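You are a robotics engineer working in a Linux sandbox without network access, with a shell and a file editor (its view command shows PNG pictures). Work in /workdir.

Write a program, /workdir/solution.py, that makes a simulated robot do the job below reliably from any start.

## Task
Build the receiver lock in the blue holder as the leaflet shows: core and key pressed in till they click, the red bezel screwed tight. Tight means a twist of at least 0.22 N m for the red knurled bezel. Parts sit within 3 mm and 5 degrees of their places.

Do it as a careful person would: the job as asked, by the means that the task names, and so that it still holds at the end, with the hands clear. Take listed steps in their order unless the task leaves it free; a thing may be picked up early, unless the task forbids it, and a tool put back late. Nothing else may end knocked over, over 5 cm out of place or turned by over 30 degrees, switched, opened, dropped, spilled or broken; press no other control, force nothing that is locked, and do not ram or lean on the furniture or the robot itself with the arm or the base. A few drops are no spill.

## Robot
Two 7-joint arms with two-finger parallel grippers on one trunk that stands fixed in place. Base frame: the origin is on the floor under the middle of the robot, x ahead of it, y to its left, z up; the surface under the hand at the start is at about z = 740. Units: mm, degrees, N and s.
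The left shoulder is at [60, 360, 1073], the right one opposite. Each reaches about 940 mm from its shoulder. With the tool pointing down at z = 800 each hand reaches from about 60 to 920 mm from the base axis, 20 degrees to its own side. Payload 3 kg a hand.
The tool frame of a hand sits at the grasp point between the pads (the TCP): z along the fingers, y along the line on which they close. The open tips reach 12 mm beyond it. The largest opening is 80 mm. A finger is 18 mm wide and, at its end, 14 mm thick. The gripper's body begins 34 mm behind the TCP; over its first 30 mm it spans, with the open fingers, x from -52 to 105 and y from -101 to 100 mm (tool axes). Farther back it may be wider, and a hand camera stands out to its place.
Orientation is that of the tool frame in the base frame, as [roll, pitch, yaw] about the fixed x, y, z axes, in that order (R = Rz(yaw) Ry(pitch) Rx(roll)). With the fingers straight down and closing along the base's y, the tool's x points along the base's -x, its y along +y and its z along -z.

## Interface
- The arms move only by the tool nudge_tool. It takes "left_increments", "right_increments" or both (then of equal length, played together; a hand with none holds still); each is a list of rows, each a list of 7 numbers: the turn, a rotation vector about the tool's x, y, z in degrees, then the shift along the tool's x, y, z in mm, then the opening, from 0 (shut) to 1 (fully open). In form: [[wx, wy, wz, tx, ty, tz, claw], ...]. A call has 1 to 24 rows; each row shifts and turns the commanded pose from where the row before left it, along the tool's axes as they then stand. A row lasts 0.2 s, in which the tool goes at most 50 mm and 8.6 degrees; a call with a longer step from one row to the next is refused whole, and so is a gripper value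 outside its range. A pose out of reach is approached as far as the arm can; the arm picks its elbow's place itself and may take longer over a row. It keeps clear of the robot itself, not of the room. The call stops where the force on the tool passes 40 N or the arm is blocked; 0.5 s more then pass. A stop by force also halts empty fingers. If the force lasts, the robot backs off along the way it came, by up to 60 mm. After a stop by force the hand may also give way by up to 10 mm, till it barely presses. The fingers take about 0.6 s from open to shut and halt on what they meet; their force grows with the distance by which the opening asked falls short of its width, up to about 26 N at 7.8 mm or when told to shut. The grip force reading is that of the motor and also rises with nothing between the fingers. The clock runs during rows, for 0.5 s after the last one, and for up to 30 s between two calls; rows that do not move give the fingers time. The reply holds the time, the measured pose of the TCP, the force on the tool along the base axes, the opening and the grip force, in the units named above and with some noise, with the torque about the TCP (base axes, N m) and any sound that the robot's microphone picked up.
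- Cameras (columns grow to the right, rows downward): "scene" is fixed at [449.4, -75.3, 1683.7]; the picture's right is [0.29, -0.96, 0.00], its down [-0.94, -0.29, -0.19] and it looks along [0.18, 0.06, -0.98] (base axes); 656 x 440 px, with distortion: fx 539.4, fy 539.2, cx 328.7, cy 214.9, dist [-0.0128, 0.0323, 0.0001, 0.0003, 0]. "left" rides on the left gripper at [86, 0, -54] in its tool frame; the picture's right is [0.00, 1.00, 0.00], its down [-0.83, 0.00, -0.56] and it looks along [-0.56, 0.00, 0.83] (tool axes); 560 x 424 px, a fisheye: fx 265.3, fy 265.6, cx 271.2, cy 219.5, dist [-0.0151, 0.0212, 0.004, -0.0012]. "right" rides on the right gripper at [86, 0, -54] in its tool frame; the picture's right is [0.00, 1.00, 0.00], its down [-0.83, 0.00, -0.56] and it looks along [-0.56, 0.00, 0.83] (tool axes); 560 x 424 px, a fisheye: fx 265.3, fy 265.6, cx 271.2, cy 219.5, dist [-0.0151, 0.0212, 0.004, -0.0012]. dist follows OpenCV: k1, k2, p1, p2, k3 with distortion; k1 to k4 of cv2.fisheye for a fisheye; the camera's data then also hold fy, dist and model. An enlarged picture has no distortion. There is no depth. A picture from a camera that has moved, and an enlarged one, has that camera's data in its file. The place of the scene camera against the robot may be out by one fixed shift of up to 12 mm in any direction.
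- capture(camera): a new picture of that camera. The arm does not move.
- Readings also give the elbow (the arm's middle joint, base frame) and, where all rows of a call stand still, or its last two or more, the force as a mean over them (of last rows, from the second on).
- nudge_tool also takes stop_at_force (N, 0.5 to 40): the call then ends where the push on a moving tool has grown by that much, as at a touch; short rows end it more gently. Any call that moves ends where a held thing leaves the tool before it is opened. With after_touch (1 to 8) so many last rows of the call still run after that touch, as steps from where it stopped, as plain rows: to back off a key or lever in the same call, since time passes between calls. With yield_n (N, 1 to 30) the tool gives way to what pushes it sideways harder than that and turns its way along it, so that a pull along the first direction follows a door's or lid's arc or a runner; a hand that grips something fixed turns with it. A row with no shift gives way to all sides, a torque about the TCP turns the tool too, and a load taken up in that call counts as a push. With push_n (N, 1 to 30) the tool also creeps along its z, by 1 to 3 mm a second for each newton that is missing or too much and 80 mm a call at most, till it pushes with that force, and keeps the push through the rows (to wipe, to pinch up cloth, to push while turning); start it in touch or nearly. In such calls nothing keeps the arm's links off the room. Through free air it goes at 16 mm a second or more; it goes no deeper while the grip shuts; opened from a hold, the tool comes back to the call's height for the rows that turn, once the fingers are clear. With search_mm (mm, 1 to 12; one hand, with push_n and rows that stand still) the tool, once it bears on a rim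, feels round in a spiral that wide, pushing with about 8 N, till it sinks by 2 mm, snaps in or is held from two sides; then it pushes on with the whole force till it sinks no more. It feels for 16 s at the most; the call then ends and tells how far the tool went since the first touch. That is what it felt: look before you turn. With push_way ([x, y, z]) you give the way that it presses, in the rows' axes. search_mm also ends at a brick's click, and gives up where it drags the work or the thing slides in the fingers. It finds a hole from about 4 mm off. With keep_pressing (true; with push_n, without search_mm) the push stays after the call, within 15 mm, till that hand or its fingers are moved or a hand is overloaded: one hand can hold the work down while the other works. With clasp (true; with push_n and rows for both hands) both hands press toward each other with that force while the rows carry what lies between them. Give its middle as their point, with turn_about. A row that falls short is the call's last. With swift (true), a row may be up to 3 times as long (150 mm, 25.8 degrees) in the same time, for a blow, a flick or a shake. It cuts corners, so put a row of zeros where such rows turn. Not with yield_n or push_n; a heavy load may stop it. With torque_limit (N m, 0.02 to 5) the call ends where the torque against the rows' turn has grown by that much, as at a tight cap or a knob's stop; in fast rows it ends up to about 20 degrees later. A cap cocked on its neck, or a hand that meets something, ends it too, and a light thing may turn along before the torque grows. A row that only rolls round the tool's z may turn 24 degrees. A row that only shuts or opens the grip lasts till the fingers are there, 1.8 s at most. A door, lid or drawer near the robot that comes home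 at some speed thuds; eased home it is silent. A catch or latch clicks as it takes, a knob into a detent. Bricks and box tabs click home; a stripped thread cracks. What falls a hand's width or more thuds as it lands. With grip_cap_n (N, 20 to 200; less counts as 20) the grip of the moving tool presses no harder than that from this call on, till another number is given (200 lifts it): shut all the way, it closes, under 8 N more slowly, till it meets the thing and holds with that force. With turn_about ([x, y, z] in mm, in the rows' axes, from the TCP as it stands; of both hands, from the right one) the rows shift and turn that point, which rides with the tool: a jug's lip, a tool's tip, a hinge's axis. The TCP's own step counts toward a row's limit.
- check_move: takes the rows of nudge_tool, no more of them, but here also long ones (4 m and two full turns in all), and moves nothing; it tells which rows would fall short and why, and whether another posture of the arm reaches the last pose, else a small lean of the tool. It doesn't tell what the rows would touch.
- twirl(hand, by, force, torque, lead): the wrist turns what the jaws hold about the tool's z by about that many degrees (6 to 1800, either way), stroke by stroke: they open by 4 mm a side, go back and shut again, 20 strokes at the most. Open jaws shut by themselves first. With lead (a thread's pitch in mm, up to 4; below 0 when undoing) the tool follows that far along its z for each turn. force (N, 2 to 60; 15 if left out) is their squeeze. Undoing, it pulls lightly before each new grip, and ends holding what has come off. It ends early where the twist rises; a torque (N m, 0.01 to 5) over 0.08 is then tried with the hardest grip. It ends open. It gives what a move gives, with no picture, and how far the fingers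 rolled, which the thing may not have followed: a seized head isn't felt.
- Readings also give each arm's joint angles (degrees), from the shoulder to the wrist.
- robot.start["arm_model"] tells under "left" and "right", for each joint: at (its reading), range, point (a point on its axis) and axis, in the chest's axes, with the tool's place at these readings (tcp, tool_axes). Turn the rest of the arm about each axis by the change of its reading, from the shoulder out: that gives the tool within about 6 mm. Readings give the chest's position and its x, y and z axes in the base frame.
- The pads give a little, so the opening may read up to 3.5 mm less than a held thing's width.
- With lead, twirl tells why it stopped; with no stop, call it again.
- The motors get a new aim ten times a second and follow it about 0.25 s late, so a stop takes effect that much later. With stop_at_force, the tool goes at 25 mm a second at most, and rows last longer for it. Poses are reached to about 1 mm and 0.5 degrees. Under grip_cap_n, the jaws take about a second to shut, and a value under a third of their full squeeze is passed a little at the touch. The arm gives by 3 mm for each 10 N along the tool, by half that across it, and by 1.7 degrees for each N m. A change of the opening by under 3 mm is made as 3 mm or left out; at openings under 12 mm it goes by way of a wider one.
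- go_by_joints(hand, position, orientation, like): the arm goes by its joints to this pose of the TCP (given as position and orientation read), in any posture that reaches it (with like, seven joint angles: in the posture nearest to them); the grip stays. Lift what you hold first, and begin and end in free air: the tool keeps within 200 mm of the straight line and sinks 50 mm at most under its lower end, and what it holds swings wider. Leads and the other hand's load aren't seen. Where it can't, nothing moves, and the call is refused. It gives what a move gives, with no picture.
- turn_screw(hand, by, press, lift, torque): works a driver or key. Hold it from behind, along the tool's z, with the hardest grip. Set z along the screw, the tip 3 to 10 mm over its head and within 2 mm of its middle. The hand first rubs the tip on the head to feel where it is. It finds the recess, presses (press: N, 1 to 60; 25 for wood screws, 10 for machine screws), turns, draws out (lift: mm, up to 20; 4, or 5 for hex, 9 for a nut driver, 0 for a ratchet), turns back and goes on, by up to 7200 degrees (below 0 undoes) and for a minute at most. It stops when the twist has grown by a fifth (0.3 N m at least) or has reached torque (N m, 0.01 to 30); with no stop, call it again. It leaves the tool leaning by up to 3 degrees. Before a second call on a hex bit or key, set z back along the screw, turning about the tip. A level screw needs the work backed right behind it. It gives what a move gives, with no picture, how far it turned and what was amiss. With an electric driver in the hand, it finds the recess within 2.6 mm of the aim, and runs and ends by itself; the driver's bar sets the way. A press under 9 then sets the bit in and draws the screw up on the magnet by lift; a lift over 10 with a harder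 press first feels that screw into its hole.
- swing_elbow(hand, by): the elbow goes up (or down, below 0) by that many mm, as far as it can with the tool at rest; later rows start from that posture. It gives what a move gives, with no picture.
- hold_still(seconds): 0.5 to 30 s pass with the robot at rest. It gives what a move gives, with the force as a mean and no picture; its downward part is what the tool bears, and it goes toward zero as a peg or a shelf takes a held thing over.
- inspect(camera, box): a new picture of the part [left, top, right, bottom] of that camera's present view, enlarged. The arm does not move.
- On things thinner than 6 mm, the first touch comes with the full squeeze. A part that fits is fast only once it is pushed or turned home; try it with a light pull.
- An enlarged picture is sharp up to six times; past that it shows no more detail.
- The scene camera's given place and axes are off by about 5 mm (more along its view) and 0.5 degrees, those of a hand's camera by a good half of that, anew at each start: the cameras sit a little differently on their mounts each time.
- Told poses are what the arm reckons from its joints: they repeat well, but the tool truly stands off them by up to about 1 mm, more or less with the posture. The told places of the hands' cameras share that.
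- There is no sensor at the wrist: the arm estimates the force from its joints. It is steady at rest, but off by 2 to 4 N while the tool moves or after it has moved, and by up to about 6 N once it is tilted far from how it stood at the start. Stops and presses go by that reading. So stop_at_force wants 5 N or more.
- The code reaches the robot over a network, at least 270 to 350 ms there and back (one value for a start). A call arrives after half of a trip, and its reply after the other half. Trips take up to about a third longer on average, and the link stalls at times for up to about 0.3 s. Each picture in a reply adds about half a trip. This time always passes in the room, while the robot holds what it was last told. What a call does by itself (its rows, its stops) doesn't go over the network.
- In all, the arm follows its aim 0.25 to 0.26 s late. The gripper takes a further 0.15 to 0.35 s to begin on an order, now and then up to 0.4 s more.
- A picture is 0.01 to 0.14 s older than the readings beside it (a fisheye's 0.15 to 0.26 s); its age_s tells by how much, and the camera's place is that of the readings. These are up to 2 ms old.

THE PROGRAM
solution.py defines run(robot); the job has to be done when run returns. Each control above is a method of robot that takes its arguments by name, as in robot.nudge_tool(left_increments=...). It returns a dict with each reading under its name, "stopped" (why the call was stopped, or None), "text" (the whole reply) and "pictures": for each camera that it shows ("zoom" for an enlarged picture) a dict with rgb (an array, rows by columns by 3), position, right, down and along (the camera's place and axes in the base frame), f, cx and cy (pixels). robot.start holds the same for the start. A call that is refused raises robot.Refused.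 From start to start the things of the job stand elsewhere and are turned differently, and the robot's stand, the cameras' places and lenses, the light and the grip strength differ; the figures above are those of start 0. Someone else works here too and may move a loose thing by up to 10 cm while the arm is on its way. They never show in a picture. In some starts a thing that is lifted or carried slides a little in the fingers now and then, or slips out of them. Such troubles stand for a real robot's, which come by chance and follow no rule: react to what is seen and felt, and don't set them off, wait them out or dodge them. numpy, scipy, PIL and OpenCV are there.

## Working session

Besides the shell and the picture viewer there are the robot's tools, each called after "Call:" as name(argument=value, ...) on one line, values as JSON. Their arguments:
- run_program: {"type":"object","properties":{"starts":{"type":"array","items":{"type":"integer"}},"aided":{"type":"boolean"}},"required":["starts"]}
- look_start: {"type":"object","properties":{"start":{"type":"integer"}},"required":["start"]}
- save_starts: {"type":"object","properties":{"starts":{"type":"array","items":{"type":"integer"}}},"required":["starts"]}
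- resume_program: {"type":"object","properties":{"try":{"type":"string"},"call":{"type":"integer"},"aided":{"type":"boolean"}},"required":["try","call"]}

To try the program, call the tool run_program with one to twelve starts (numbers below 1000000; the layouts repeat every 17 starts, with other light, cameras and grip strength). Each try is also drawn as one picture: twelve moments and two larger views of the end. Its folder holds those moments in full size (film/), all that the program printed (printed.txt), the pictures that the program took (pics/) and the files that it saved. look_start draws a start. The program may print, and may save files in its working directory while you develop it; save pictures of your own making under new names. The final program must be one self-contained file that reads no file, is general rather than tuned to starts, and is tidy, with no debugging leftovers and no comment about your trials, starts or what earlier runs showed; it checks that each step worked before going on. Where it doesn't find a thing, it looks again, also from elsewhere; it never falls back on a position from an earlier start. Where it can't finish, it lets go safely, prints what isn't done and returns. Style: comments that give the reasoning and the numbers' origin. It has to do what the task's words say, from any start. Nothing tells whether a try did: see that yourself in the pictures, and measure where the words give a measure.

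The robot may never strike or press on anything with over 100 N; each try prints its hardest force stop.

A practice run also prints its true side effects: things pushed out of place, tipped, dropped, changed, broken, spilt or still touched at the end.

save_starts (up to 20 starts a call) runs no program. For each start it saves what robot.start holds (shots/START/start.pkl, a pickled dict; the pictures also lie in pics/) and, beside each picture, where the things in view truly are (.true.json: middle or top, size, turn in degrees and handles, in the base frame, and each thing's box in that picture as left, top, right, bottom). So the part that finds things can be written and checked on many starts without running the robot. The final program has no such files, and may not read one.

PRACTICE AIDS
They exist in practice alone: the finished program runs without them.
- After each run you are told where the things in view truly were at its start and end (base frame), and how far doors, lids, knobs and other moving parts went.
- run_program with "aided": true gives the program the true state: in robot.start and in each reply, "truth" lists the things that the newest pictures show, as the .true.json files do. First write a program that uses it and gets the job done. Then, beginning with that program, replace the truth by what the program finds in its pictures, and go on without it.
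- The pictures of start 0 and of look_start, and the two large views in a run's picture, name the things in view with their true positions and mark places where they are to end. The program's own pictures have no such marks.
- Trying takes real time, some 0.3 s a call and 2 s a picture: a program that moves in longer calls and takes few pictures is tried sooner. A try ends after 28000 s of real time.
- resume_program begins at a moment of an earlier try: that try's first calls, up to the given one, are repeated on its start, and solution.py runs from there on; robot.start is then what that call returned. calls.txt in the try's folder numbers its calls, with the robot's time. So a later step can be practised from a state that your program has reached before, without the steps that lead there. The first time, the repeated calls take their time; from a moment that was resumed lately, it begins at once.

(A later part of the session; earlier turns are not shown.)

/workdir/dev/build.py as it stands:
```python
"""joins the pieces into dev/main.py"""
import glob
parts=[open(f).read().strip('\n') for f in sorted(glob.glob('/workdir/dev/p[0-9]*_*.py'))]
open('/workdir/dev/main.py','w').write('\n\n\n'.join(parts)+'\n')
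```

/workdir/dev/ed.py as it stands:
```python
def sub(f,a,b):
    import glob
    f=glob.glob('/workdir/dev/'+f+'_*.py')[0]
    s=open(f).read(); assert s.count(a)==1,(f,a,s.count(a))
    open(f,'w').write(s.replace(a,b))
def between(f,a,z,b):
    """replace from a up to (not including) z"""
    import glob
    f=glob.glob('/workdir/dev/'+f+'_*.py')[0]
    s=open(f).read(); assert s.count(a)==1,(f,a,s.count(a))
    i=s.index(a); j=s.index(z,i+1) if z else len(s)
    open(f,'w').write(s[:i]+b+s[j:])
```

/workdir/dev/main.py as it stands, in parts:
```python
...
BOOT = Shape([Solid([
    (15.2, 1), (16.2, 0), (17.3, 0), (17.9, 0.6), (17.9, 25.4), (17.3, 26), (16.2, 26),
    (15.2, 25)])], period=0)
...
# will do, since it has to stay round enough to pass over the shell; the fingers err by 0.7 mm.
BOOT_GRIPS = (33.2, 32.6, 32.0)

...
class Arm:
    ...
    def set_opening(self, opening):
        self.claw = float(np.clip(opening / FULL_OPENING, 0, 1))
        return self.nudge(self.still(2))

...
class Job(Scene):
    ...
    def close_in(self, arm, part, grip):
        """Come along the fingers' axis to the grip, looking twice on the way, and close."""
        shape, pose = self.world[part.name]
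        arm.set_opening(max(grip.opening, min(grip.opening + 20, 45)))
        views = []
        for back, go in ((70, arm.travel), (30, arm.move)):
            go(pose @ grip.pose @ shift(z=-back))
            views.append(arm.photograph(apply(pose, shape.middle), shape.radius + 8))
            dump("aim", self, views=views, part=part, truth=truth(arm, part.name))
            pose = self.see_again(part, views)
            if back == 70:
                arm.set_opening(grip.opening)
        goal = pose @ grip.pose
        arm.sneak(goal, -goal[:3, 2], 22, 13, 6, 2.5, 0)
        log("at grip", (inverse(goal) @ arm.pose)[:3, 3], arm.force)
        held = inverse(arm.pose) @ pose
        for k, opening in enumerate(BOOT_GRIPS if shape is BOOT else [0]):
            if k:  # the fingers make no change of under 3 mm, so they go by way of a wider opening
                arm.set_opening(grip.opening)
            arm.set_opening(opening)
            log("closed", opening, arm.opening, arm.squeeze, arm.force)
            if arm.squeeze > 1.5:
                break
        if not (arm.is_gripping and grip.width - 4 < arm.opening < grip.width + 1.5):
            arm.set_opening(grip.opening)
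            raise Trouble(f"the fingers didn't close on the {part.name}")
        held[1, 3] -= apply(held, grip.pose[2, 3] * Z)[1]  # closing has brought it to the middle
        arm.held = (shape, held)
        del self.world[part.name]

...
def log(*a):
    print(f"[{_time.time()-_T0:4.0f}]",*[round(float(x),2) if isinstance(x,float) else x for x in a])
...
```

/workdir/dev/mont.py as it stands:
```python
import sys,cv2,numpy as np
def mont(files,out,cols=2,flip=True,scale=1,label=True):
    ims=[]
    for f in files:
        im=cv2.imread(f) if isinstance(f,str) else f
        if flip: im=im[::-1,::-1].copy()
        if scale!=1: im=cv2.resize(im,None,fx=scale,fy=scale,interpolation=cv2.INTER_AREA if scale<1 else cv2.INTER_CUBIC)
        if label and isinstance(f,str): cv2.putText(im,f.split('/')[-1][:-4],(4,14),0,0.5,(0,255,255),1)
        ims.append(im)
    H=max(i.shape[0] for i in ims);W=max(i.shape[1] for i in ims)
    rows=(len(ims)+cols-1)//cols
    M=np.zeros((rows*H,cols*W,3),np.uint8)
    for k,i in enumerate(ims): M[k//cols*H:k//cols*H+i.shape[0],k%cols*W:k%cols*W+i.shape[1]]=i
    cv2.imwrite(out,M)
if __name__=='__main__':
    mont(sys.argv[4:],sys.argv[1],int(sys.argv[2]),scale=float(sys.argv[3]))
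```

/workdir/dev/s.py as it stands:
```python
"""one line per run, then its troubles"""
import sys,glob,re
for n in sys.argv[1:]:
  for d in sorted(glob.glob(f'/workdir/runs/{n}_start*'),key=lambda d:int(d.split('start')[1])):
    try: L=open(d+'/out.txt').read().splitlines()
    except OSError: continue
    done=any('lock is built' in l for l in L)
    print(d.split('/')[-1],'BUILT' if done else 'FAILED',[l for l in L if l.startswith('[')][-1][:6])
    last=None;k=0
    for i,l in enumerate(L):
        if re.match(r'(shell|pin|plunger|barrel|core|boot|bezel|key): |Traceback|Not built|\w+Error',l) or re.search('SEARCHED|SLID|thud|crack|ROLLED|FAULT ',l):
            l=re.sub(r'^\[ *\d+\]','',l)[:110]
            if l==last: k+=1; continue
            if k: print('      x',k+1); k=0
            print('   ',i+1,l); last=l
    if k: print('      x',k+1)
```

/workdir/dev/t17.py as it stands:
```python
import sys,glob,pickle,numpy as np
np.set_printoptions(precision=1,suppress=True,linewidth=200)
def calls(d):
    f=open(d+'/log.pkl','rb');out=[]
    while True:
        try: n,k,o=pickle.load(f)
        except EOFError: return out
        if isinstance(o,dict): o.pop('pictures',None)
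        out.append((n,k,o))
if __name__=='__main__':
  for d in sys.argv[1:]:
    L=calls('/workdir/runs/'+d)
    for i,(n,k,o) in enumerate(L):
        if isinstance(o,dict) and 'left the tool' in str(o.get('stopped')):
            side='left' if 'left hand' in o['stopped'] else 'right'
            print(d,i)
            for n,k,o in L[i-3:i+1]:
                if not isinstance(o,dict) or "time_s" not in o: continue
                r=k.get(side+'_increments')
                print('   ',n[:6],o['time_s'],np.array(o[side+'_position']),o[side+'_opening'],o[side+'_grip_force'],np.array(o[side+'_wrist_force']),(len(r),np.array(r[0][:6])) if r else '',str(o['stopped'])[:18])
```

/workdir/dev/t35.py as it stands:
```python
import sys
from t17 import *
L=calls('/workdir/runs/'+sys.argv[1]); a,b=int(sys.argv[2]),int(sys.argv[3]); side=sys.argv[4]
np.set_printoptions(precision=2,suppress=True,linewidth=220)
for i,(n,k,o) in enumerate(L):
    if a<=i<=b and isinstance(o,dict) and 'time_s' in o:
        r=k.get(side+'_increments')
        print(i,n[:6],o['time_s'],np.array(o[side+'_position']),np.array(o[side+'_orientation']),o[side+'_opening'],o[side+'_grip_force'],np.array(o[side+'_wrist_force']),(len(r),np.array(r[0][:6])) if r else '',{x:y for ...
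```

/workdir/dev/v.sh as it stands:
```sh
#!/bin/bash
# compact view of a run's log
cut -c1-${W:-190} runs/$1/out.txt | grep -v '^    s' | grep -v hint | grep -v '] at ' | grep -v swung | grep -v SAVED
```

Call:
run_program(starts=[47,50,51,52,55,56,58,59], aided=true)

```text
start 47: the program ran to its end; ended at 1054 s after 491 calls; force stops 0; side effects: none; picture: runs/027_start47/film.png
truly, at the start (base frame, mm): blue lock holder middle [662.0, -140.0, 756.0], turned -179.0 degrees; chrome lock shell middle [683.0, 221.0, 779.0], turned 106.0 degrees; long steel pin middle [735.0, 165.0, 765.0], turned 7.0 degrees; dark plunger middle [733.0, 258.0, 759.0], turned 161.0 degrees; brass barrel middle [709.0, 42.0, 762.0], turned -35.0 degrees; rubber boot middle [603.0, 250.0, 762.0], turned 49.0 degrees; black faced core middle [645.0, 52.0, 758.0], turned -165.0 degrees; red knurled bezel middle [586.0, 125.0, 756.0], turned 12.0 degrees; orange key middle [602.0, 71.0, 775.0], turned -85.0 degrees; receiver parts board middle [658.0, 151.0, 752.0], turned -85.0 degrees
truly, at the end (base frame, mm): blue lock holder middle [662.0, -140.0, 756.0], turned -179.0 degrees; chrome lock shell middle [720.0, -139.0, 790.0], turned -178.0 degrees; long steel pin middle [666.0, -140.0, 771.0], turned -90.0 degrees; dark plunger middle [720.0, -139.0, 784.0], turned 82.0 degrees; brass barrel middle [720.0, -139.0, 807.0], turned 0.0 degrees; rubber boot middle [720.0, -139.0, 797.0], turned 20.0 degrees; black faced core middle [720.0, -139.0, 814.0], turned 178.0 degrees; red knurled bezel middle [720.0, -139.0, 817.0], turned -61.0 degrees; orange key middle [720.0, -139.0, 833.0], turned -176.0 degrees; green t-shirt middle [613.0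, -647.0, 781.0], its own corners (two of the hem, then the upper outer ends) [[744.0, -648.0, 743.0], [597.0, -671.0, 742.0], [710.0, -542.0, 741.0], [698.0, -713.0, 741.0]], the middle of its top edge [483.0, -621.0, 748.0], 13% lying open

start 50: the program ran to its end; ended at 868 s after 398 calls; force stops 1, the hardest at 40 N; side effects: none; picture: runs/027_start50/film.png
truly, at the start (base frame, mm): blue lock holder middle [681.0, -28.0, 756.0], turned -140.0 degrees; chrome lock shell middle [696.0, 371.0, 779.0], turned 89.0 degrees; long steel pin middle [793.0, 270.0, 765.0], turned 5.0 degrees; dark plunger middle [679.0, 143.0, 759.0], turned 98.0 degrees; brass barrel middle [632.0, 405.0, 750.0], turned -174.0 degrees; rubber boot middle [690.0, 230.0, 762.0], turned -46.0 degrees; black faced core middle [651.0, 116.0, 748.0], turned -47.0 degrees; red knurled bezel middle [790.0, 167.0, 756.0], turned -127.0 degrees; orange key middle [657.0, 179.0, 775.0], turned -86.0 degrees; receiver parts board middle [715.0, 258.0, 752.0], turned -86.0 degrees
truly, at the end (base frame, mm): blue lock holder middle [681.0, -28.0, 756.0], turned -140.0 degrees; chrome lock shell middle [725.0, 9.0, 790.0], turned 40.0 degrees; long steel pin middle [684.0, -25.0, 771.0], turned -52.0 degrees; dark plunger middle [725.0, 8.0, 784.0], turned 93.0 degrees; brass barrel middle [725.0, 8.0, 807.0], turned 38.0 degrees; rubber boot middle [725.0, 8.0, 797.0], turned -69.0 degrees; black faced core middle [725.0, 8.0, 814.0], turned -145.0 degrees; red knurled bezel middle [725.0, 9.0, 817.0], turned -170.0 degrees; orange key middle [724.0, 8.0, 833.0], turned -142.0 degrees; green t-shirt middle [663.0, -547.0, 781.0], its own corners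 (two of the hem, then the upper outer ends) [[794.0, -548.0, 743.0], [647.0, -571.0, 742.0], [759.0, -442.0, 741.0], [748.0, -614.0, 741.0]], the middle of its top edge [532.0, -521.0, 748.0], 13% lying open

start 51: the program ran to its end; ended at 819 s after 382 calls; force stops 0; side effects: none; picture: runs/027_start51/film.png
truly, at the start (base frame, mm): blue lock holder middle [632.0, -125.0, 756.0], turned -170.0 degrees; chrome lock shell middle [692.0, 272.0, 779.0], turned -14.0 degrees; long steel pin middle [725.0, 163.0, 765.0], turned -5.0 degrees; dark plunger middle [779.0, 163.0, 750.0], turned -93.0 degrees; brass barrel middle [635.0, 104.0, 762.0], turned -9.0 degrees; rubber boot middle [603.0, 270.0, 762.0], turned -8.0 degrees; black faced core middle [609.0, 67.0, 758.0], turned -22.0 degrees; red knurled bezel middle [582.0, 164.0, 756.0], turned -95.0 degrees; orange key middle [577.0, 94.0, 775.0], turned -95.0 degrees; receiver parts board middle [647.0, 163.0, 752.0], turned -95.0 degrees; receiver lock leaflet middle [910.0, -45.0, 873.0], turned -90.0 degrees
truly, at the end (base frame, mm): blue lock holder middle [632.0, -125.0, 756.0], turned -170.0 degrees; chrome lock shell middle [689.0, -116.0, 790.0], turned 10.0 degrees; long steel pin middle [636.0, -124.0, 771.0], turned -82.0 degrees; dark plunger middle [689.0, -116.0, 784.0], turned 172.0 degrees; brass barrel middle [689.0, -116.0, 807.0], turned 8.0 degrees; rubber boot middle [689.0, -116.0, 797.0], turned -32.0 degrees; black faced core middle [689.0, -116.0, 814.0], turned -176.0 degrees; red knurled bezel middle [689.0, -116.0, 817.0], turned -161.0 degrees; orange key middle [690.0, -116.0, 833.0], turned -172.0 degrees; green t-shirt middle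 [613.0, -647.0, 781.0], its own corners (two of the hem, then the upper outer ends) [[744.0, -648.0, 743.0], [597.0, -671.0, 742.0], [710.0, -542.0, 741.0], [698.0, -713.0, 741.0]], the middle of its top edge [483.0, -621.0, 748.0], 13% lying open

start 52: the program ran to its end; ended at 900 s after 418 calls; force stops 0; side effects: none; picture: runs/027_start52/film.png
truly, at the start (base frame, mm): blue lock holder middle [700.0, -174.0, 756.0], turned 11.0 degrees; chrome lock shell middle [687.0, 294.0, 775.0], turned -112.0 degrees; long steel pin middle [789.0, 170.0, 765.0], turned 8.0 degrees; dark plunger middle [731.0, 300.0, 750.0], turned 9.0 degrees; brass barrel middle [743.0, 44.0, 762.0], turned -165.0 degrees; rubber boot middle [689.0, 217.0, 762.0], turned 47.0 degrees; black faced core middle [748.0, 191.0, 758.0], turned -103.0 degrees; red knurled bezel middle [636.0, 145.0, 756.0], turned -177.0 degrees; orange key middle [658.0, 73.0, 775.0], turned -84.0 degrees; receiver parts board middle [713.0, 154.0, 752.0], turned -84.0 degrees; receiver lock leaflet middle [955.0, -63.0, 873.0], turned -92.0 degrees
truly, at the end (base frame, mm): blue lock holder middle [700.0, -174.0, 756.0], turned 11.0 degrees; chrome lock shell middle [644.0, -184.0, 790.0], turned -169.0 degrees; long steel pin middle [696.0, -174.0, 771.0], turned -79.0 degrees; dark plunger middle [644.0, -184.0, 784.0], turned 157.0 degrees; brass barrel middle [644.0, -184.0, 807.0], turned -171.0 degrees; rubber boot middle [644.0, -184.0, 797.0], turned 25.0 degrees; black faced core middle [644.0, -184.0, 814.0], turned 6.0 degrees; red knurled bezel middle [644.0, -184.0, 817.0], turned 132.0 degrees; orange key middle [644.0, -184.0, 833.0], turned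 -168.0 degrees; green t-shirt middle [663.0, -647.0, 781.0], its own corners (two of the hem, then the upper outer ends) [[794.0, -648.0, 743.0], [647.0, -671.0, 742.0], [759.0, -542.0, 741.0], [748.0, -714.0, 741.0]], the middle of its top edge [532.0, -621.0, 748.0], 13% lying open

start 55: the program ran to its end; ended at 942 s after 420 calls; force stops 0; side effects: none; picture: runs/027_start55/film.png
truly, at the start (base frame, mm): blue lock holder middle [638.0, -205.0, 756.0], turned 18.0 degrees; chrome lock shell middle [704.0, 1.0, 779.0], turned 153.0 degrees; long steel pin middle [720.0, 109.0, 765.0], turned -5.0 degrees; dark plunger middle [763.0, 200.0, 759.0], turned -24.0 degrees; brass barrel middle [717.0, 246.0, 750.0], turned 162.0 degrees; rubber boot middle [603.0, 213.0, 762.0], turned -159.0 degrees; black faced core middle [650.0, 212.0, 758.0], turned -151.0 degrees; red knurled bezel middle [631.0, 92.0, 756.0], turned 123.0 degrees; orange key middle [569.0, 47.0, 775.0], turned -98.0 degrees; receiver parts board middle [642.0, 113.0, 752.0], turned -98.0 degrees; receiver lock leaflet middle [913.0, -106.0, 873.0], turned -92.0 degrees
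truly, at the end (base frame, mm): blue lock holder middle [638.0, -205.0, 756.0], turned 18.0 degrees; chrome lock shell middle [584.0, -223.0, 790.0], turned -162.0 degrees; long steel pin middle [634.0, -206.0, 771.0], turned -72.0 degrees; rubber boot middle [584.0, -223.0, 797.0], turned -178.0 degrees; black faced core middle [584.0, -223.0, 814.0], turned -167.0 degrees; red knurled bezel middle [584.0, -223.0, 817.0], turned 74.0 degrees; orange key middle [584.0, -222.0, 833.0], turned -166.0 degrees; green t-shirt middle [613.0, -697.0, 781.0], its own corners (two of the hem, then the upper outer ends) [[744.0, -698.0, 743.0], [597.0, -721.0, 742.0], [709.0, -592.0, 741.0], [698.0, -764.0, 741.0]], the middle of its top edge [482.0, -671.0, 748.0], 13% lying open

start 56: the program ran to its end; ended at 1067 s after 471 calls; force stops 0; side effects: none; picture: runs/027_start56/film.png
truly, at the start (base frame, mm): blue lock holder middle [655.0, -177.0, 756.0], turned -11.0 degrees; chrome lock shell middle [758.0, 285.0, 755.0], turned -178.0 degrees; long steel pin middle [793.0, 112.0, 765.0], turned 2.0 degrees; dark plunger middle [770.0, -42.0, 750.0], turned 3.0 degrees; brass barrel middle [819.0, -35.0, 753.0], turned -47.0 degrees; rubber boot middle [650.0, 175.0, 762.0], turned -90.0 degrees; black faced core middle [758.0, 154.0, 758.0], turned 28.0 degrees; red knurled bezel middle [686.0, 80.0, 756.0], turned -16.0 degrees; orange key middle [651.0, 30.0, 775.0], turned -90.0 degrees; receiver parts board middle [715.0, 105.0, 752.0], turned -90.0 degrees
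truly, at the end (base frame, mm): blue lock holder middle [655.0, -177.0, 756.0], turned -11.0 degrees; chrome lock shell middle [598.0, -166.0, 790.0], turned 169.0 degrees; long steel pin middle [650.0, -176.0, 771.0], turned 78.0 degrees; dark plunger middle [598.0, -166.0, 784.0], turned 98.0 degrees; brass barrel middle [598.0, -166.0, 807.0], turned -13.0 degrees; rubber boot middle [598.0, -166.0, 797.0], turned -116.0 degrees; black faced core middle [598.0, -166.0, 814.0], turned 164.0 degrees; red knurled bezel middle [598.0, -166.0, 817.0], turned -68.0 degrees; orange key middle [597.0, -166.0, 832.0], turned 169.0 degrees; green t-shirt middle [663.0, -697.0, 781.0], its own corners (two of the hem, then the upper outer ends) [[794.0, -698.0, 743.0], [647.0, -721.0, 742.0], [759.0, -592.0, 741.0], [748.0, -764.0, 741.0]], the middle of its top edge [532.0, -671.0, 748.0], 13% lying open

start 58: the program ran to its end; ended at 885 s after 392 calls; force stops 0; side effects: none; picture: runs/027_start58/film.png
truly, at the start (base frame, mm): blue lock holder middle [605.0, -240.0, 756.0], turned 44.0 degrees; chrome lock shell middle [737.0, 287.0, 755.0], turned -173.0 degrees; long steel pin middle [748.0, 117.0, 765.0], turned -2.0 degrees; dark plunger middle [580.0, 182.0, 759.0], turned 148.0 degrees; brass barrel middle [728.0, -2.0, 762.0], turned 5.0 degrees; rubber boot middle [600.0, -10.0, 759.0], turned 51.0 degrees; black faced core middle [681.0, 214.0, 758.0], turned 4.0 degrees; red knurled bezel middle [642.0, 87.0, 756.0], turned -74.0 degrees; orange key middle [601.0, 45.0, 775.0], turned -94.0 degrees; receiver parts board middle [670.0, 115.0, 752.0], turned -94.0 degrees; receiver lock leaflet middle [911.0, -131.0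, 873.0], turned -89.0 degrees
truly, at the end (base frame, mm): blue lock holder middle [605.0, -240.0, 756.0], turned 44.0 degrees; chrome lock shell middle [563.0, -279.0, 790.0], turned 45.0 degrees; long steel pin middle [601.0, -243.0, 771.0], turned -46.0 degrees; dark plunger middle [563.0, -279.0, 784.0], turned 112.0 degrees; brass barrel middle [563.0, -279.0, 807.0], turned 44.0 degrees; rubber boot middle [563.0, -279.0, 797.0], turned 74.0 degrees; black faced core middle [563.0, -279.0, 814.0], turned 40.0 degrees; red knurled bezel middle [563.0, -279.0, 817.0], turned 173.0 degrees; orange key middle [564.0, -279.0, 833.0], turned -137.0 degrees; green t-shirt middle [613.0, -697.0, 781.0], its own corners (two of the hem, then the upper outer ends) [[744.0, -698.0, 743.0], [597.0, -721.0, 742.0], [710.0, -592.0, 741.0], [698.0, -763.0, 741.0]], the middle of its top edge [483.0, -671.0, 748.0], 13% lying open

start 59: the program ran to its end; ended at 892 s after 419 calls; force stops 0; side effects: none; picture: runs/027_start59/film.png
truly, at the start (base frame, mm): blue lock holder middle [606.0, -201.0, 756.0], turned -73.0 degrees; chrome lock shell middle [744.0, 163.0, 779.0], turned -21.0 degrees; long steel pin middle [743.0, 62.0, 765.0], turned 1.0 degrees; dark plunger middle [767.0, -106.0, 750.0], turned -125.0 degrees; brass barrel middle [608.0, 208.0, 750.0], turned -1.0 degrees; rubber boot middle [668.0, 144.0, 762.0], turned -117.0 degrees; black faced core middle [699.0, -59.0, 757.0], turned -95.0 degrees; red knurled bezel middle [604.0, 62.0, 756.0], turned -14.0 degrees; orange key middle [601.0, -20.0, 775.0], turned -90.0 degrees; receiver parts board middle [665.0, 55.0, 752.0], turned -90.0 degrees; receiver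 lock leaflet middle [919.0, -183.0, 873.0], turned -90.0 degrees
truly, at the end (base frame, mm): blue lock holder middle [606.0, -201.0, 756.0], turned -73.0 degrees; chrome lock shell middle [590.0, -146.0, 790.0], turned -72.0 degrees; long steel pin middle [605.0, -197.0, 771.0], turned -163.0 degrees; dark plunger middle [590.0, -146.0, 784.0], turned 4.0 degrees; brass barrel middle [590.0, -146.0, 807.0], turned 107.0 degrees; rubber boot middle [590.0, -147.0, 797.0], turned -133.0 degrees; black faced core middle [590.0, -146.0, 814.0], turned 103.0 degrees; red knurled bezel middle [590.0, -146.0, 817.0], turned -61.0 degrees; orange key middle [590.0, -146.0, 833.0], turned -73.0 degrees; green t-shirt middle [613.0, -747.0, 781.0], its own corners (two of the hem, then the upper outer ends) [[744.0, -748.0, 743.0], [597.0, -771.0, 742.0], [709.0, -642.0, 741.0], [698.0, -814.0, 741.0]], the middle of its top edge [482.0, -721.0, 748.0], 13% lying open
```

```bash
cd /workdir; python3 dev/s.py 027; grep -n -B6 -A8 "force on the tool passed\|40 N" runs/027_start50/out.txt | cut -c1-220 | head -60
```

```text
027_start47 BUILT [1572]
    90 pin: stopped in row 7 (left hand): the held thing left the tool; the commanded pose is now the measured one
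    345 boot: the fingers didn't close on the boot
      x 2
    515  SEARCHED [-0.79 -0.61  1.07] [ 0.1 -0.4  2.3] the right tool went since the first touch: [-1.6, -0.4, -20.4]
027_start50 BUILT [1380]
027_start51 BUILT [1321]
    85  SLID [-0.12  0.01  0.11] [-0.    0.24  0.31]
027_start52 BUILT [1438]
    81  ROLLED 155.73 136.18 [-0.02 -0.02 16.55]
027_start55 BUILT [1472]
    299 boot: the boot isn't where it was
027_start56 BUILT [1702]
    161 plunger: the plunger isn't as it was
    169 plunger: the plunger isn't where it was
    276  ROLLED 178.98 167.4 [-0.22  0.2  -0.07]
027_start58 BUILT [1406]
027_start59 BUILT [1425]
    316 boot: the fingers didn't close on the boot
398-[1247] swung left 801.9 0.43 [-1.5   0.13  1.63 -0.21 -0.94  0.26  0.58]
399-[1248] aim 0.75 0.75 97.26 [-0.63 -0.9   1.14] [ 1.27  0.15 -0.07]
400-    s088_aim c364
401-[1251] aim 0.74 0.72 93.23 [-0.03 -0.1   0.03] [ 0.31  0.02 -0.05]
402-    s089_aim c367
403-[1257] at grip [0.15 0.01 0.8 ] [0.8 3.4 0.1]
404:[1258] call nudge_tool left 815.8 None stopped in row 1 (left hand): the force on the tool passed its limit at 40 N (the readings are from after the 
405-[1258] closed 0 6.0 24.2 [1.3 0.8 0.9]
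406-[1263] held 0.79 0.74 [ 0.91 -0.05 -2.24] [ 0.4  -1.18  0.11] 6.0 24.1
407-    s090_held c375
408-[1263] seating 0.11 1.3
409-[1268] held 0.61 0.6 [ 0.78 -0.08 -0.32] [-0.01  0.29  0.56] 6.0 24.1
410-    s091_held c377
411-[1269] holder 0.44 2227.38 [-0.9   0.18  0.06] [0.31 0.03 0.45]
412-[1269] holder last 0.44
```

```bash
cd /workdir; grep -n "pick key" runs/027_start50/out.txt | cut -c1-150; cd dev; python3 t35.py 027_start50 371 376 left | cut -c1-230; cd ..; for s in 47 59; do W=170 dev/v.sh 027_start$s | sed -n '/===== boot/,/===== bezel/p' | grep -v "holder\|lock " | head -48; done; cd runs/027_start50; python3 ../../dev/mont.py /workdir/tmp/m.png 3 0.8 s088_aim.jpg s089_aim.jpg s090_held.jpg
```

```text
397:[1242] pick key left 0.11 15.8 [ 0.  0. 47.] [ 0.  0. -1.]
371 nudge_ 813.1 [657.6 178.3 798. ] [-176.2   -0.8   93.5] 15.5 0.0 [-0.3  3.   0.6] (3, array([ 0.13,  0.1 , -0.03,  0.26, -0.09,  1.57])) {'stop_at_force': 10} None
372 nudge_ 814.5 [657.7 178.3 794.2] [-176.2   -0.8   93.5] 15.5 0.0 [0.8 3.4 0.1] (3, array([-0.07, -0.05, -0.02, -0.1 ,  0.17,  1.49])) {'stop_at_force': 10} None
373 nudge_ 815.8 [657.7 178.4 794.2] [-176.6   -0.5   93.5] 6.0 24.2 [1.3 0.8 0.9] (2, array([0., 0., 0., 0., 0., 0.])) {} stopped in row 1 (left hand): the forc
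374 nudge_ 818.4 [659.4 179.1 824.4] [-176.6   -0.5   93.5] 6.0 24.1 [-1.1  2.  -2.8] (8, array([ 0.  ,  0.  ,  0.  ,  0.1 ,  0.01, -4.28])) {'stop_at_force': 15} None
376 nudge_ 821.7 [724.3   7.6 919. ] [179.2  -1.1  37. ] 6.0 24.1 [-1.5  1.6  0.4] (8, array([ -0.63,   0.29,   8.09, -24.77,   6.95, -14.05])) {} None
[ 864] ===== boot 584.6
[ 873] truly [([603.0, 250.0, 762.0], 0, 49.0)]
[ 873] near board 0.74 377.49 [ 0.05 -0.55 -0.86]
[ 875] examined boot 0.59 [603.29 250.56 762.29] [ 0.  0. -1.]
[ 875] advance [ 105.22 -393.29  -34.26] 0.49
[ 877] pick boot left 0.18 45.8 [-0.01  0.   15.  ] [ 0. -0. -1.]
[ 884] aim 0.66 0.66 483.92 [-0.32  0.23  0.05] [0.4  0.09 0.  ]
[ 887] aim 0.65 0.65 420.74 [ 0.19  0.14 -0.22] [-0.13  0.07 -0.03]
[ 895] call nudge_tool left 618.3 None stopped in row 2 (left hand): the held thing left the tool; the commanded pose is now the measured one
[ 895] closed 33.2 31.0 4.3 [ 0.2 -1.1 -2.2]
boot: the fingers didn't close on the boot
[ 898] TROUBLE [([602.0, 250.0, 762.0], 0, 39.0)]
[ 904] truly [([602.0, 250.0, 762.0], 0, 39.0)]
[ 905] near board 0.88 219.38 [-1.12  0.29  0.59]
[ 907] examined boot 0.64 [601.41 250.62 762.27] [ 0. -0.  1.]
[ 907] advance [ 107.15 -393.43  -34.3 ] 0.43
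[ 910] pick boot left 0.23 45.8 [ 0. -0. 18.] [-0.  0. -1.]
[ 915] aim 0.66 0.66 485.73 [ 0.5   0.13 -0.13] [ 0.09 -0.23  0.06]
[ 918] aim 0.66 0.66 429.74 [ 0.11 -0.04 -0.06] [0.03 0.08 1.01]
[ 926] call nudge_tool left 647.9 None stopped in row 2 (left hand): the held thing left the tool; the commanded pose is now the measured one
[ 926] closed 33.2 31.4 3.7 [ 0.4 -0.8 -1.4]
boot: the fingers didn't close on the boot
[ 929] TROUBLE [([602.0, 251.0, 762.0], 0, 45.0)]
[ 936] truly [([602.0, 251.0, 762.0], 0, 45.0)]
[ 936] near board 0.81 203.94 [ 0.46 -0.33 -1.25]
[ 938] examined boot 0.66 [602.15 250.89 762.11] [0. 0. 1.]
[ 938] advance [ 106.39 -393.63  -34.44] 0.3
[ 939] pick boot left 0.19 45.8 [ 0.  0. 15.] [-0. -0. -1.]
[ 948] aim 0.58 0.58 482.76 [ 0.11 -0.74  0.02] [-0.26  0.05  0.02]
[ 952] aim 0.58 0.59 421.37 [-0.06  0.24  0.11] [ 0.11 -0.18 -0.18]
[ 960] closed 33.2 31.8 3.3 [-0.6 -0.2 -0.2]
[ 966] held 0.35 0.35 [-0.01  0.02  0.69] [0.07 0.17 0.  ] 31.8 2.5
[ 966] seating inf 0.31
[ 967] set down boot [499.93   0.02 755.19] [-0.   -0.01 -1.  ] -0.31
[ 993] truly [([502.0, 0.0, 753.0], 0, 30.0)]
[ 995] examined boot 0.67 [501.89  -0.28 753.32] [-0.01 -0.    1.  ]
[ 995] advance [ 213.21 -145.29  -44.58] 0.74
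[ 996] pick boot right 0.15 45.8 [ 0.  0. 24.] [ 0.  0. -1.]
[1006] aim 0.63 0.63 492.15 [-0.33 -0.5  -0.77] [-0.09  0.33 -0.1 ]
[1010] aim 0.6 0.56 444.02 [0.12 0.05 0.01] [0.09 0.08 1.15]
[1019] closed 33.2 33.6 1.7 [ 0.2 -0.2  1.9]
[1023] held 0.34 0.17 [-0.03  0.06  0.16] [0.53 0.99 0.  ] 33.6 1.4
[1023] seating 0.02 1.06
[1029] held 0.31 0.27 [-0.07  0.01 -0.03] [-0.9   0.66  0.02] 33.6 1.5
[1041] held 0.32 0.18 [-0.04  0.01 -0.02] [-0.18 -0.13  0.01] 33.6 1.5
[1050] lined up [-0.19  0.53  1.98] [ 0.06 -0.02 -0.2 ] [-1.   0.1  0.7]
[1061] lowered 14 [ 0.   -0.39 13.78] [-0.3 -0.6  1. ]
[1071] review 0.52 296.81 [-0.33 -0.35 -0.59] [-1.59 -0.73 -1.24] [0.52, 0.45, 0.34, 0.28, 0.15, 0.14, 0.18, 0.18, 0.18, 0.14, 0.14, 0.13, 0.09, 0.08, 0.07, 0.04, 0.04, 0
[ 803] ===== boot 519.4
[ 813] truly [([668.0, 144.0, 762.0], 0, -117.0)]
[ 813] near board 0.73 357.13 [-1.09 -1.59 -0.24]
[ 814] examined boot 0.5 [667.92 142.95 762.43] [-0. -0.  1.]
[ 815] advance [-253.88  156.86  -35.78] 0.29
[ 815] pick boot left 0.02 45.8 [ 0.  0. 24.] [ 0.  0. -1.]
[ 820] aim 0.58 0.58 490.61 [-0.19  0.37 -0.28] [0.2  0.33 0.02]
[ 824] aim 0.59 0.61 436.94 [ 0.14 -0.05  0.03] [-0.03  0.06 -0.05]
[ 832] call nudge_tool left 550.7 None stopped in row 2 (left hand): the held thing left the tool; the commanded pose is now the measured one
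[ 832] closed 33.2 27.4 8.7 [ 0.   0.6 -0.5]
boot: the fingers didn't close on the boot
[ 834] TROUBLE [([668.0, 144.0, 762.0], 0, -118.0)]
[ 840] truly [([668.0, 144.0, 762.0], 0, -118.0)]
[ 840] near board 0.84 315.94 [ 0.04  0.4  -1.17]
[ 842] examined boot 0.61 [668.2  143.29 761.9 ] [ 0. -0.  1.]
[ 842] advance [-254.15  157.13  -36.32] 0.13
[ 842] pick boot left 0.42 45.8 [ 0.  0. 24.] [ 0.  0. -1.]
[ 851] aim 0.5 0.5 489.62 [-0.18 -0.53  0.52] [-0.2  -0.01 -0.03]
[ 854] aim 0.49 0.49 435.78 [-0.24  0.1  -0.31] [-0.12 -0.22  0.05]
[ 862] closed 33.2 33.7 2.4 [-0.9  0.8  0.8]
[ 868] held 0.29 0.25 [-0.01  0.01 -0.59] [ 0.43  0.68 -0.  ] 33.9 2.0
[ 868] seating 0.01 1.2
[ 874] held 0.29 0.26 [-0.06  0.02  0.14] [ 0.85  0.03 -0.02] 33.9 2.4
[ 887] held 0.29 0.26 [-0.02  0.01 -0.07] [ 0.12 -0.13 -0.01] 33.9 3.1
[ 896] lined up [-0.31 -0.05  1.7 ] [-0.36 -0.1  -0.38] [-0.8  0.7  0.6]
[ 906] lowered 14 [-1.74  0.4  13.79] [-0.3  0.3  0.1]
[ 916] review 0.49 282.03 [ 0.51 -0.   -1.36] [-2.15 -1.71  0.11] [0.49, 0.48, 0.33, 0.27, 0.19, 0.13, 0.16, 0.17, 0.16, 0.15, 0.13, 0.1, 0.09, 0.08, 0.06, 0.06, 0.05, 0.
[ 916] advance [ 0.51 -0.   -1.36] 2.74
[ 916] ===== bezel 615.3
```

View /workdir/tmp/m.png

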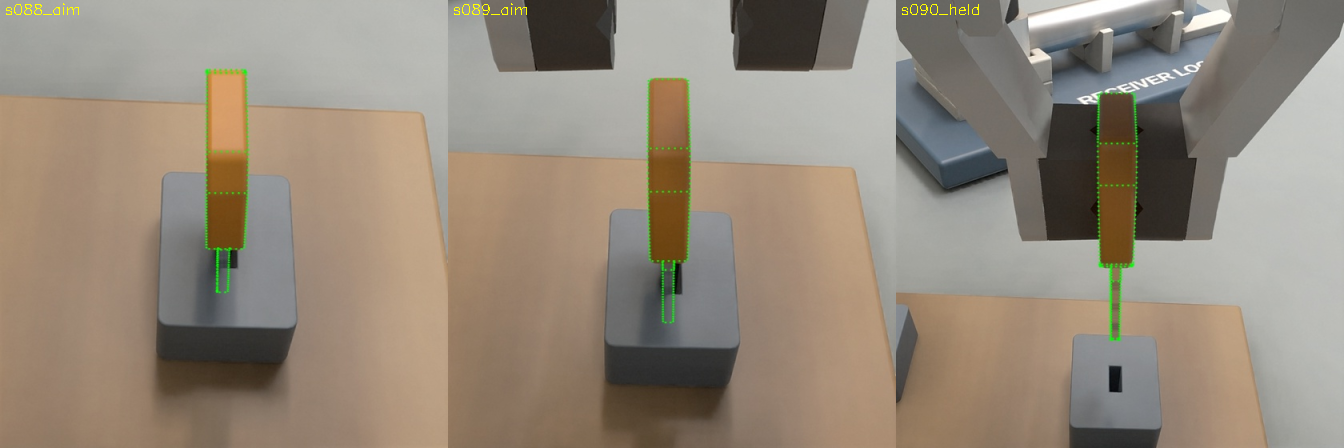

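```bash
cd /workdir/dev; cat > e5.py <<'E'
from ed import *
between('p8','''        for k, opening in enumerate(BOOT_GRIPS if shape is BOOT else [0]):''','''        if not (arm.is_gripping and grip.width - 4''','''        for opening in BOOT_GRIPS if shape is BOOT else [0]:
            if opening:  # the fingers make no change of under 3 mm, and may overshoot a long one
                arm.set_opening(opening + 5)
            arm.set_opening(opening)
            log("closed", opening, arm.opening, arm.squeeze, arm.force)
            if arm.squeeze > 1.5 and arm.opening > grip.width - 4:
                break
''')
sub('p2','BOOT_GRIPS = (33.2, 32.6, 32.0)','BOOT_GRIPS = (33.2, 33.0, 32.6, 32.0)')
E
python3 e5.py; python3 build.py
```

```text
(no output)
```

Call:
run_program(starts=[53,54,57,60,61,62,63,64], aided=true)

```text
start 53: the program ran to its end; ended at 1151 s after 530 calls; force stops 0; side effects: none; picture: runs/028_start53/film.png
truly, at the start (base frame, mm): blue lock holder middle [740.0, -117.0, 756.0], turned 90.0 degrees; chrome lock shell middle [624.0, 258.0, 779.0], turned 102.0 degrees; long steel pin middle [793.0, 262.0, 765.0], turned 2.0 degrees; dark plunger middle [854.0, 204.0, 750.0], turned 88.0 degrees; brass barrel middle [856.0, 287.0, 750.0], turned 3.0 degrees; rubber boot middle [662.0, 384.0, 759.0], turned 111.0 degrees; black faced core middle [630.0, 128.0, 754.0], turned -73.0 degrees; red knurled bezel middle [776.0, 380.0, 755.0], turned 125.0 degrees; orange key middle [651.0, 180.0, 775.0], turned -90.0 degrees; receiver parts board middle [715.0, 255.0, 752.0], turned -90.0 degrees
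truly, at the end (base frame, mm): blue lock holder middle [740.0, -117.0, 756.0], turned 90.0 degrees; chrome lock shell middle [740.0, -175.0, 790.0], turned -90.0 degrees; long steel pin middle [740.0, -121.0, 771.0], turned 0.0 degrees; dark plunger middle [740.0, -175.0, 784.0], turned -64.0 degrees; brass barrel middle [740.0, -175.0, 807.0], turned -91.0 degrees; rubber boot middle [740.0, -175.0, 797.0], turned 63.0 degrees; black faced core middle [740.0, -175.0, 814.0], turned 86.0 degrees; red knurled bezel middle [740.0, -175.0, 817.0], turned 44.0 degrees; orange key middle [740.0, -174.0, 833.0], turned -88.0 degrees; green t-shirt middle [663.0, -547.0, 781.0], its own corners (two of the hem, then the upper outer ends) [[794.0, -548.0, 743.0], [647.0, -571.0, 742.0], [760.0, -442.0, 741.0], [748.0, -613.0, 741.0]], the middle of its top edge [533.0, -521.0, 748.0], 13% lying open

start 54: the program ran to its end; ended at 867 s after 391 calls; force stops 0; side effects: none; picture: runs/028_start54/film.png
truly, at the start (base frame, mm): blue lock holder middle [663.0, -221.0, 756.0], turned -53.0 degrees; chrome lock shell middle [637.0, 139.0, 779.0], turned 113.0 degrees; long steel pin middle [728.0, 64.0, 765.0], turned 3.0 degrees; dark plunger middle [630.0, 59.0, 759.0], turned -110.0 degrees; brass barrel middle [787.0, 50.0, 750.0], turned -95.0 degrees; rubber boot middle [583.0, 121.0, 762.0], turned -88.0 degrees; black faced core middle [652.0, -103.0, 748.0], turned 111.0 degrees; red knurled bezel middle [733.0, 183.0, 755.0], turned -44.0 degrees; orange key middle [590.0, -24.0, 775.0], turned -88.0 degrees; receiver parts board middle [651.0, 54.0, 752.0], turned -88.0 degrees; receiver lock leaflet middle [905.0, -111.0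, 873.0], turned -90.0 degrees
truly, at the end (base frame, mm): blue lock holder middle [663.0, -222.0, 756.0], turned -53.0 degrees; chrome lock shell middle [628.0, -176.0, 790.0], turned 127.0 degrees; long steel pin middle [660.0, -218.0, 771.0], turned 36.0 degrees; dark plunger middle [628.0, -176.0, 784.0], turned -130.0 degrees; brass barrel middle [629.0, -176.0, 807.0], turned 126.0 degrees; rubber boot middle [628.0, -176.0, 797.0], turned -119.0 degrees; black faced core middle [629.0, -176.0, 814.0], turned 123.0 degrees; red knurled bezel middle [628.0, -176.0, 817.0], turned -141.0 degrees; orange key middle [629.0, -176.0, 832.0], turned -52.0 degrees; green t-shirt middle [613.0, -747.0, 781.0], its own corners (two of the hem, then the upper outer ends) [[744.0, -748.0, 743.0], [597.0, -771.0, 742.0], [709.0, -642.0, 741.0], [698.0, -814.0, 741.0]], the middle of its top edge [482.0, -721.0, 748.0], 13% lying open

start 57: the program ran to its end; ended at 968 s after 430 calls; force stops 0; side effects: none; picture: runs/028_start57/film.png
truly, at the start (base frame, mm): blue lock holder middle [622.0, -81.0, 756.0], turned -17.0 degrees; chrome lock shell middle [580.0, 210.0, 779.0], turned 101.0 degrees; long steel pin middle [743.0, 212.0, 765.0], turned 2.0 degrees; dark plunger middle [619.0, 305.0, 759.0], turned 130.0 degrees; brass barrel middle [757.0, 98.0, 762.0], turned 18.0 degrees; rubber boot middle [691.0, 72.0, 758.0], turned -104.0 degrees; black faced core middle [727.0, 353.0, 748.0], turned 68.0 degrees; red knurled bezel middle [635.0, 129.0, 756.0], turned 10.0 degrees; orange key middle [601.0, 130.0, 775.0], turned -90.0 degrees; receiver lock leaflet middle [917.0, -1.0, 873.0], turned -91.0 degrees; receiver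 parts board middle [665.0, 205.0, 752.0], turned -90.0 degrees
truly, at the end (base frame, mm): blue lock holder middle [622.0, -81.0, 756.0], turned -17.0 degrees; chrome lock shell middle [568.0, -64.0, 790.0], turned 163.0 degrees; long steel pin middle [618.0, -80.0, 771.0], turned 71.0 degrees; brass barrel middle [568.0, -64.0, 807.0], turned -18.0 degrees; rubber boot middle [568.0, -64.0, 797.0], turned -92.0 degrees; black faced core middle [568.0, -64.0, 814.0], turned 158.0 degrees; red knurled bezel middle [568.0, -64.0, 817.0], turned 155.0 degrees; orange key middle [568.0, -65.0, 833.0], turned -19.0 degrees; green t-shirt middle [613.0, -597.0, 781.0], its own corners (two of the hem, then the upper outer ends) [[744.0, -598.0, 743.0], [597.0, -621.0, 742.0], [709.0, -492.0, 741.0], [698.0, -664.0, 741.0]], the middle of its top edge [482.0, -571.0, 748.0], 13% lying open

start 60: the program ran to its end; ended at 845 s after 386 calls; force stops 0; side effects: none; picture: runs/028_start60/film.png
truly, at the start (base frame, mm): blue lock holder middle [658.0, -65.0, 756.0], turned 16.0 degrees; chrome lock shell middle [665.0, 353.0, 779.0], turned 61.0 degrees; long steel pin middle [743.0, 262.0, 765.0], turned 1.0 degrees; dark plunger middle [773.0, 152.0, 759.0], turned 84.0 degrees; brass barrel middle [557.0, 209.0, 762.0], turned -87.0 degrees; rubber boot middle [713.0, 144.0, 762.0], turned 173.0 degrees; black faced core middle [636.0, 251.0, 758.0], turned 62.0 degrees; red knurled bezel middle [591.0, 124.0, 753.0], turned 162.0 degrees; orange key middle [601.0, 180.0, 775.0], turned -90.0 degrees; receiver parts board middle [665.0, 255.0, 752.0], turned -90.0 degrees
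truly, at the end (base frame, mm): blue lock holder middle [658.0, -65.0, 756.0], turned 16.0 degrees; chrome lock shell middle [603.0, -80.0, 790.0], turned 17.0 degrees; long steel pin middle [653.0, -66.0, 771.0], turned -74.0 degrees; dark plunger middle [602.0, -80.0, 784.0], turned 54.0 degrees; brass barrel middle [602.0, -80.0, 807.0], turned -165.0 degrees; rubber boot middle [603.0, -80.0, 797.0], turned 151.0 degrees; black faced core middle [602.0, -80.0, 814.0], turned -169.0 degrees; red knurled bezel middle [603.0, -80.0, 817.0], turned 149.0 degrees; orange key middle [603.0, -80.0, 833.0], turned -164.0 degrees; green t-shirt middle [613.0, -547.0, 781.0], its own corners (two of the hem, then the upper outer ends) [[744.0, -548.0, 743.0], [597.0, -571.0, 742.0], [710.0, -442.0, 741.0], [698.0, -613.0, 741.0]], the middle of its top edge [483.0, -521.0, 748.0], 13% lying open; receiver parts board middle [665.0, 255.0, 752.0], turned -90.0 degrees

start 61: the program ran to its end; ended at 1084 s after 483 calls; force stops 0; side effects: none; picture: runs/028_start61/film.png
truly, at the start (base frame, mm): blue lock holder middle [732.0, -124.0, 756.0], turned -50.0 degrees; chrome lock shell middle [851.0, 274.0, 779.0], turned -158.0 degrees; long steel pin middle [843.0, 162.0, 765.0], turned 1.0 degrees; dark plunger middle [733.0, 131.0, 759.0], turned 160.0 degrees; brass barrel middle [732.0, 66.0, 762.0], turned 85.0 degrees; rubber boot middle [709.0, 250.0, 762.0], turned 39.0 degrees; black faced core middle [662.0, 177.0, 758.0], turned 9.0 degrees; red knurled bezel middle [822.0, 42.0, 756.0], turned -171.0 degrees; orange key middle [701.0, 80.0, 775.0], turned -90.0 degrees; receiver parts board middle [765.0, 155.0, 752.0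], turned -90.0 degrees
truly, at the end (base frame, mm): blue lock holder middle [732.0, -124.0, 756.0], turned -50.0 degrees; chrome lock shell middle [694.0, -79.0, 790.0], turned 130.0 degrees; long steel pin middle [729.0, -120.0, 771.0], turned -142.0 degrees; rubber boot middle [695.0, -79.0, 797.0], turned 11.0 degrees; black faced core middle [695.0, -79.0, 814.0], turned 125.0 degrees; red knurled bezel middle [694.0, -79.0, 817.0], turned -138.0 degrees; orange key middle [694.0, -79.0, 833.0], turned -51.0 degrees; green t-shirt middle [713.0, -647.0, 781.0], its own corners (two of the hem, then the upper outer ends) [[844.0, -648.0, 743.0], [697.0, -671.0, 742.0], [809.0, -542.0, 741.0], [798.0, -714.0, 741.0]], the middle of its top edge [582.0, -621.0, 748.0], 13% lying open

start 62: the program ran to its end; ended at 1489 s after 564 calls; force stops 0; side effects: none; picture: runs/028_start62/film.png
truly, at the start (base frame, mm): blue lock holder middle [711.0, -180.0, 756.0], turned 131.0 degrees; chrome lock shell middle [807.0, -33.0, 775.0], turned -65.0 degrees; long steel pin middle [793.0, 112.0, 765.0], turned 3.0 degrees; dark plunger middle [743.0, 162.0, 759.0], turned -153.0 degrees; brass barrel middle [703.0, 224.0, 762.0], turned -177.0 degrees; rubber boot middle [659.0, 217.0, 762.0], turned 82.0 degrees; black faced core middle [717.0, 44.0, 758.0], turned -25.0 degrees; red knurled bezel middle [668.0, 125.0, 756.0], turned 94.0 degrees; orange key middle [651.0, 30.0, 775.0], turned -90.0 degrees; receiver parts board middle [715.0, 105.0, 752.0], turned -90.0 degrees
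truly, at the end (base frame, mm): blue lock holder middle [711.0, -180.0, 756.0], turned 131.0 degrees; chrome lock shell middle [749.0, -223.0, 790.0], turned -49.0 degrees; long steel pin middle [758.0, -59.0, 749.0], turned 59.0 degrees; dark plunger middle [743.0, 162.0, 759.0], turned -153.0 degrees; brass barrel middle [703.0, 224.0, 762.0], turned -177.0 degrees; rubber boot middle [659.0, 217.0, 762.0], turned 82.0 degrees; black faced core middle [717.0, 44.0, 758.0], turned -25.0 degrees; red knurled bezel middle [668.0, 125.0, 756.0], turned 94.0 degrees; orange key middle [651.0, 30.0, 775.0], turned -90.0 degrees; green t-shirt middle [663.0, -697.0, 781.0], its own corners (two of the hem, then the upper outer ends) [[794.0, -698.0, 743.0], [647.0, -721.0, 742.0], [759.0, -592.0, 741.0], [748.0, -764.0, 741.0]], the middle of its top edge [532.0, -671.0, 748.0], 13% lying open

start 63: the program ran to its end; ended at 1379 s after 632 calls; force stops 0; side effects: none; picture: runs/028_start63/film.png
truly, at the start (base frame, mm): blue lock holder middle [625.0, -143.0, 756.0], turned -36.0 degrees; chrome lock shell middle [568.0, 257.0, 779.0], turned -138.0 degrees; long steel pin middle [743.0, 212.0, 765.0], turned 1.0 degrees; dark plunger middle [707.0, 211.0, 759.0], turned -104.0 degrees; brass barrel middle [694.0, 351.0, 750.0], turned 14.0 degrees; rubber boot middle [603.0, 335.0, 759.0], turned 116.0 degrees; black faced core middle [659.0, 185.0, 758.0], turned -74.0 degrees; red knurled bezel middle [600.0, 200.0, 756.0], turned -90.0 degrees; orange key middle [601.0, 130.0, 775.0], turned -90.0 degrees; receiver parts board middle [665.0, 205.0, 752.0], turned -90.0 degrees
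truly, at the end (base frame, mm): blue lock holder middle [625.0, -143.0, 756.0], turned -36.0 degrees; chrome lock shell middle [579.0, -109.0, 790.0], turned 144.0 degrees; long steel pin middle [621.0, -140.0, 771.0], turned 54.0 degrees; rubber boot middle [579.0, -109.0, 797.0], turned 25.0 degrees; black faced core middle [579.0, -109.0, 814.0], turned -41.0 degrees; red knurled bezel middle [579.0, -109.0, 817.0], turned -138.0 degrees; orange key middle [580.0, -109.0, 833.0], turned -38.0 degrees; green t-shirt middle [613.0, -597.0, 781.0], its own corners (two of the hem, then the upper outer ends) [[744.0, -598.0, 743.0], [597.0, -621.0, 742.0], [710.0, -492.0, 741.0], [698.0, -663.0, 741.0]], the middle of its top edge [483.0, -571.0, 748.0], 13% lying open

start 64: the program ran to its end; ended at 1055 s after 470 calls; force stops 0; side effects: none; picture: runs/028_start64/film.png
truly, at the start (base frame, mm): blue lock holder middle [662.0, -141.0, 756.0], turned -179.0 degrees; chrome lock shell middle [683.0, 220.0, 779.0], turned 106.0 degrees; long steel pin middle [735.0, 165.0, 765.0], turned 7.0 degrees; dark plunger middle [733.0, 257.0, 759.0], turned 161.0 degrees; brass barrel middle [709.0, 42.0, 762.0], turned -35.0 degrees; rubber boot middle [603.0, 250.0, 762.0], turned 48.0 degrees; black faced core middle [645.0, 52.0, 758.0], turned -165.0 degrees; red knurled bezel middle [586.0, 125.0, 756.0], turned 11.0 degrees; orange key middle [602.0, 70.0, 775.0], turned -85.0 degrees; receiver parts board middle [658.0, 151.0, 752.0], turned -85.0 degrees
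truly, at the end (base frame, mm): blue lock holder middle [662.0, -141.0, 756.0], turned -179.0 degrees; chrome lock shell middle [720.0, -139.0, 790.0], turned -179.0 degrees; long steel pin middle [666.0, -141.0, 771.0], turned -90.0 degrees; rubber boot middle [719.0, -139.0, 797.0], turned 159.0 degrees; black faced core middle [720.0, -139.0, 814.0], turned 177.0 degrees; red knurled bezel middle [720.0, -139.0, 817.0], turned -38.0 degrees; orange key middle [720.0, -139.0, 832.0], turned -176.0 degrees; green t-shirt middle [613.0, -647.0, 781.0], its own corners (two of the hem, then the upper outer ends) [[744.0, -648.0, 743.0], [597.0, -671.0, 742.0], [709.0, -542.0, 741.0], [698.0, -714.0, 741.0]], the middle of its top edge [482.0, -621.0, 748.0], 13% lying open
```

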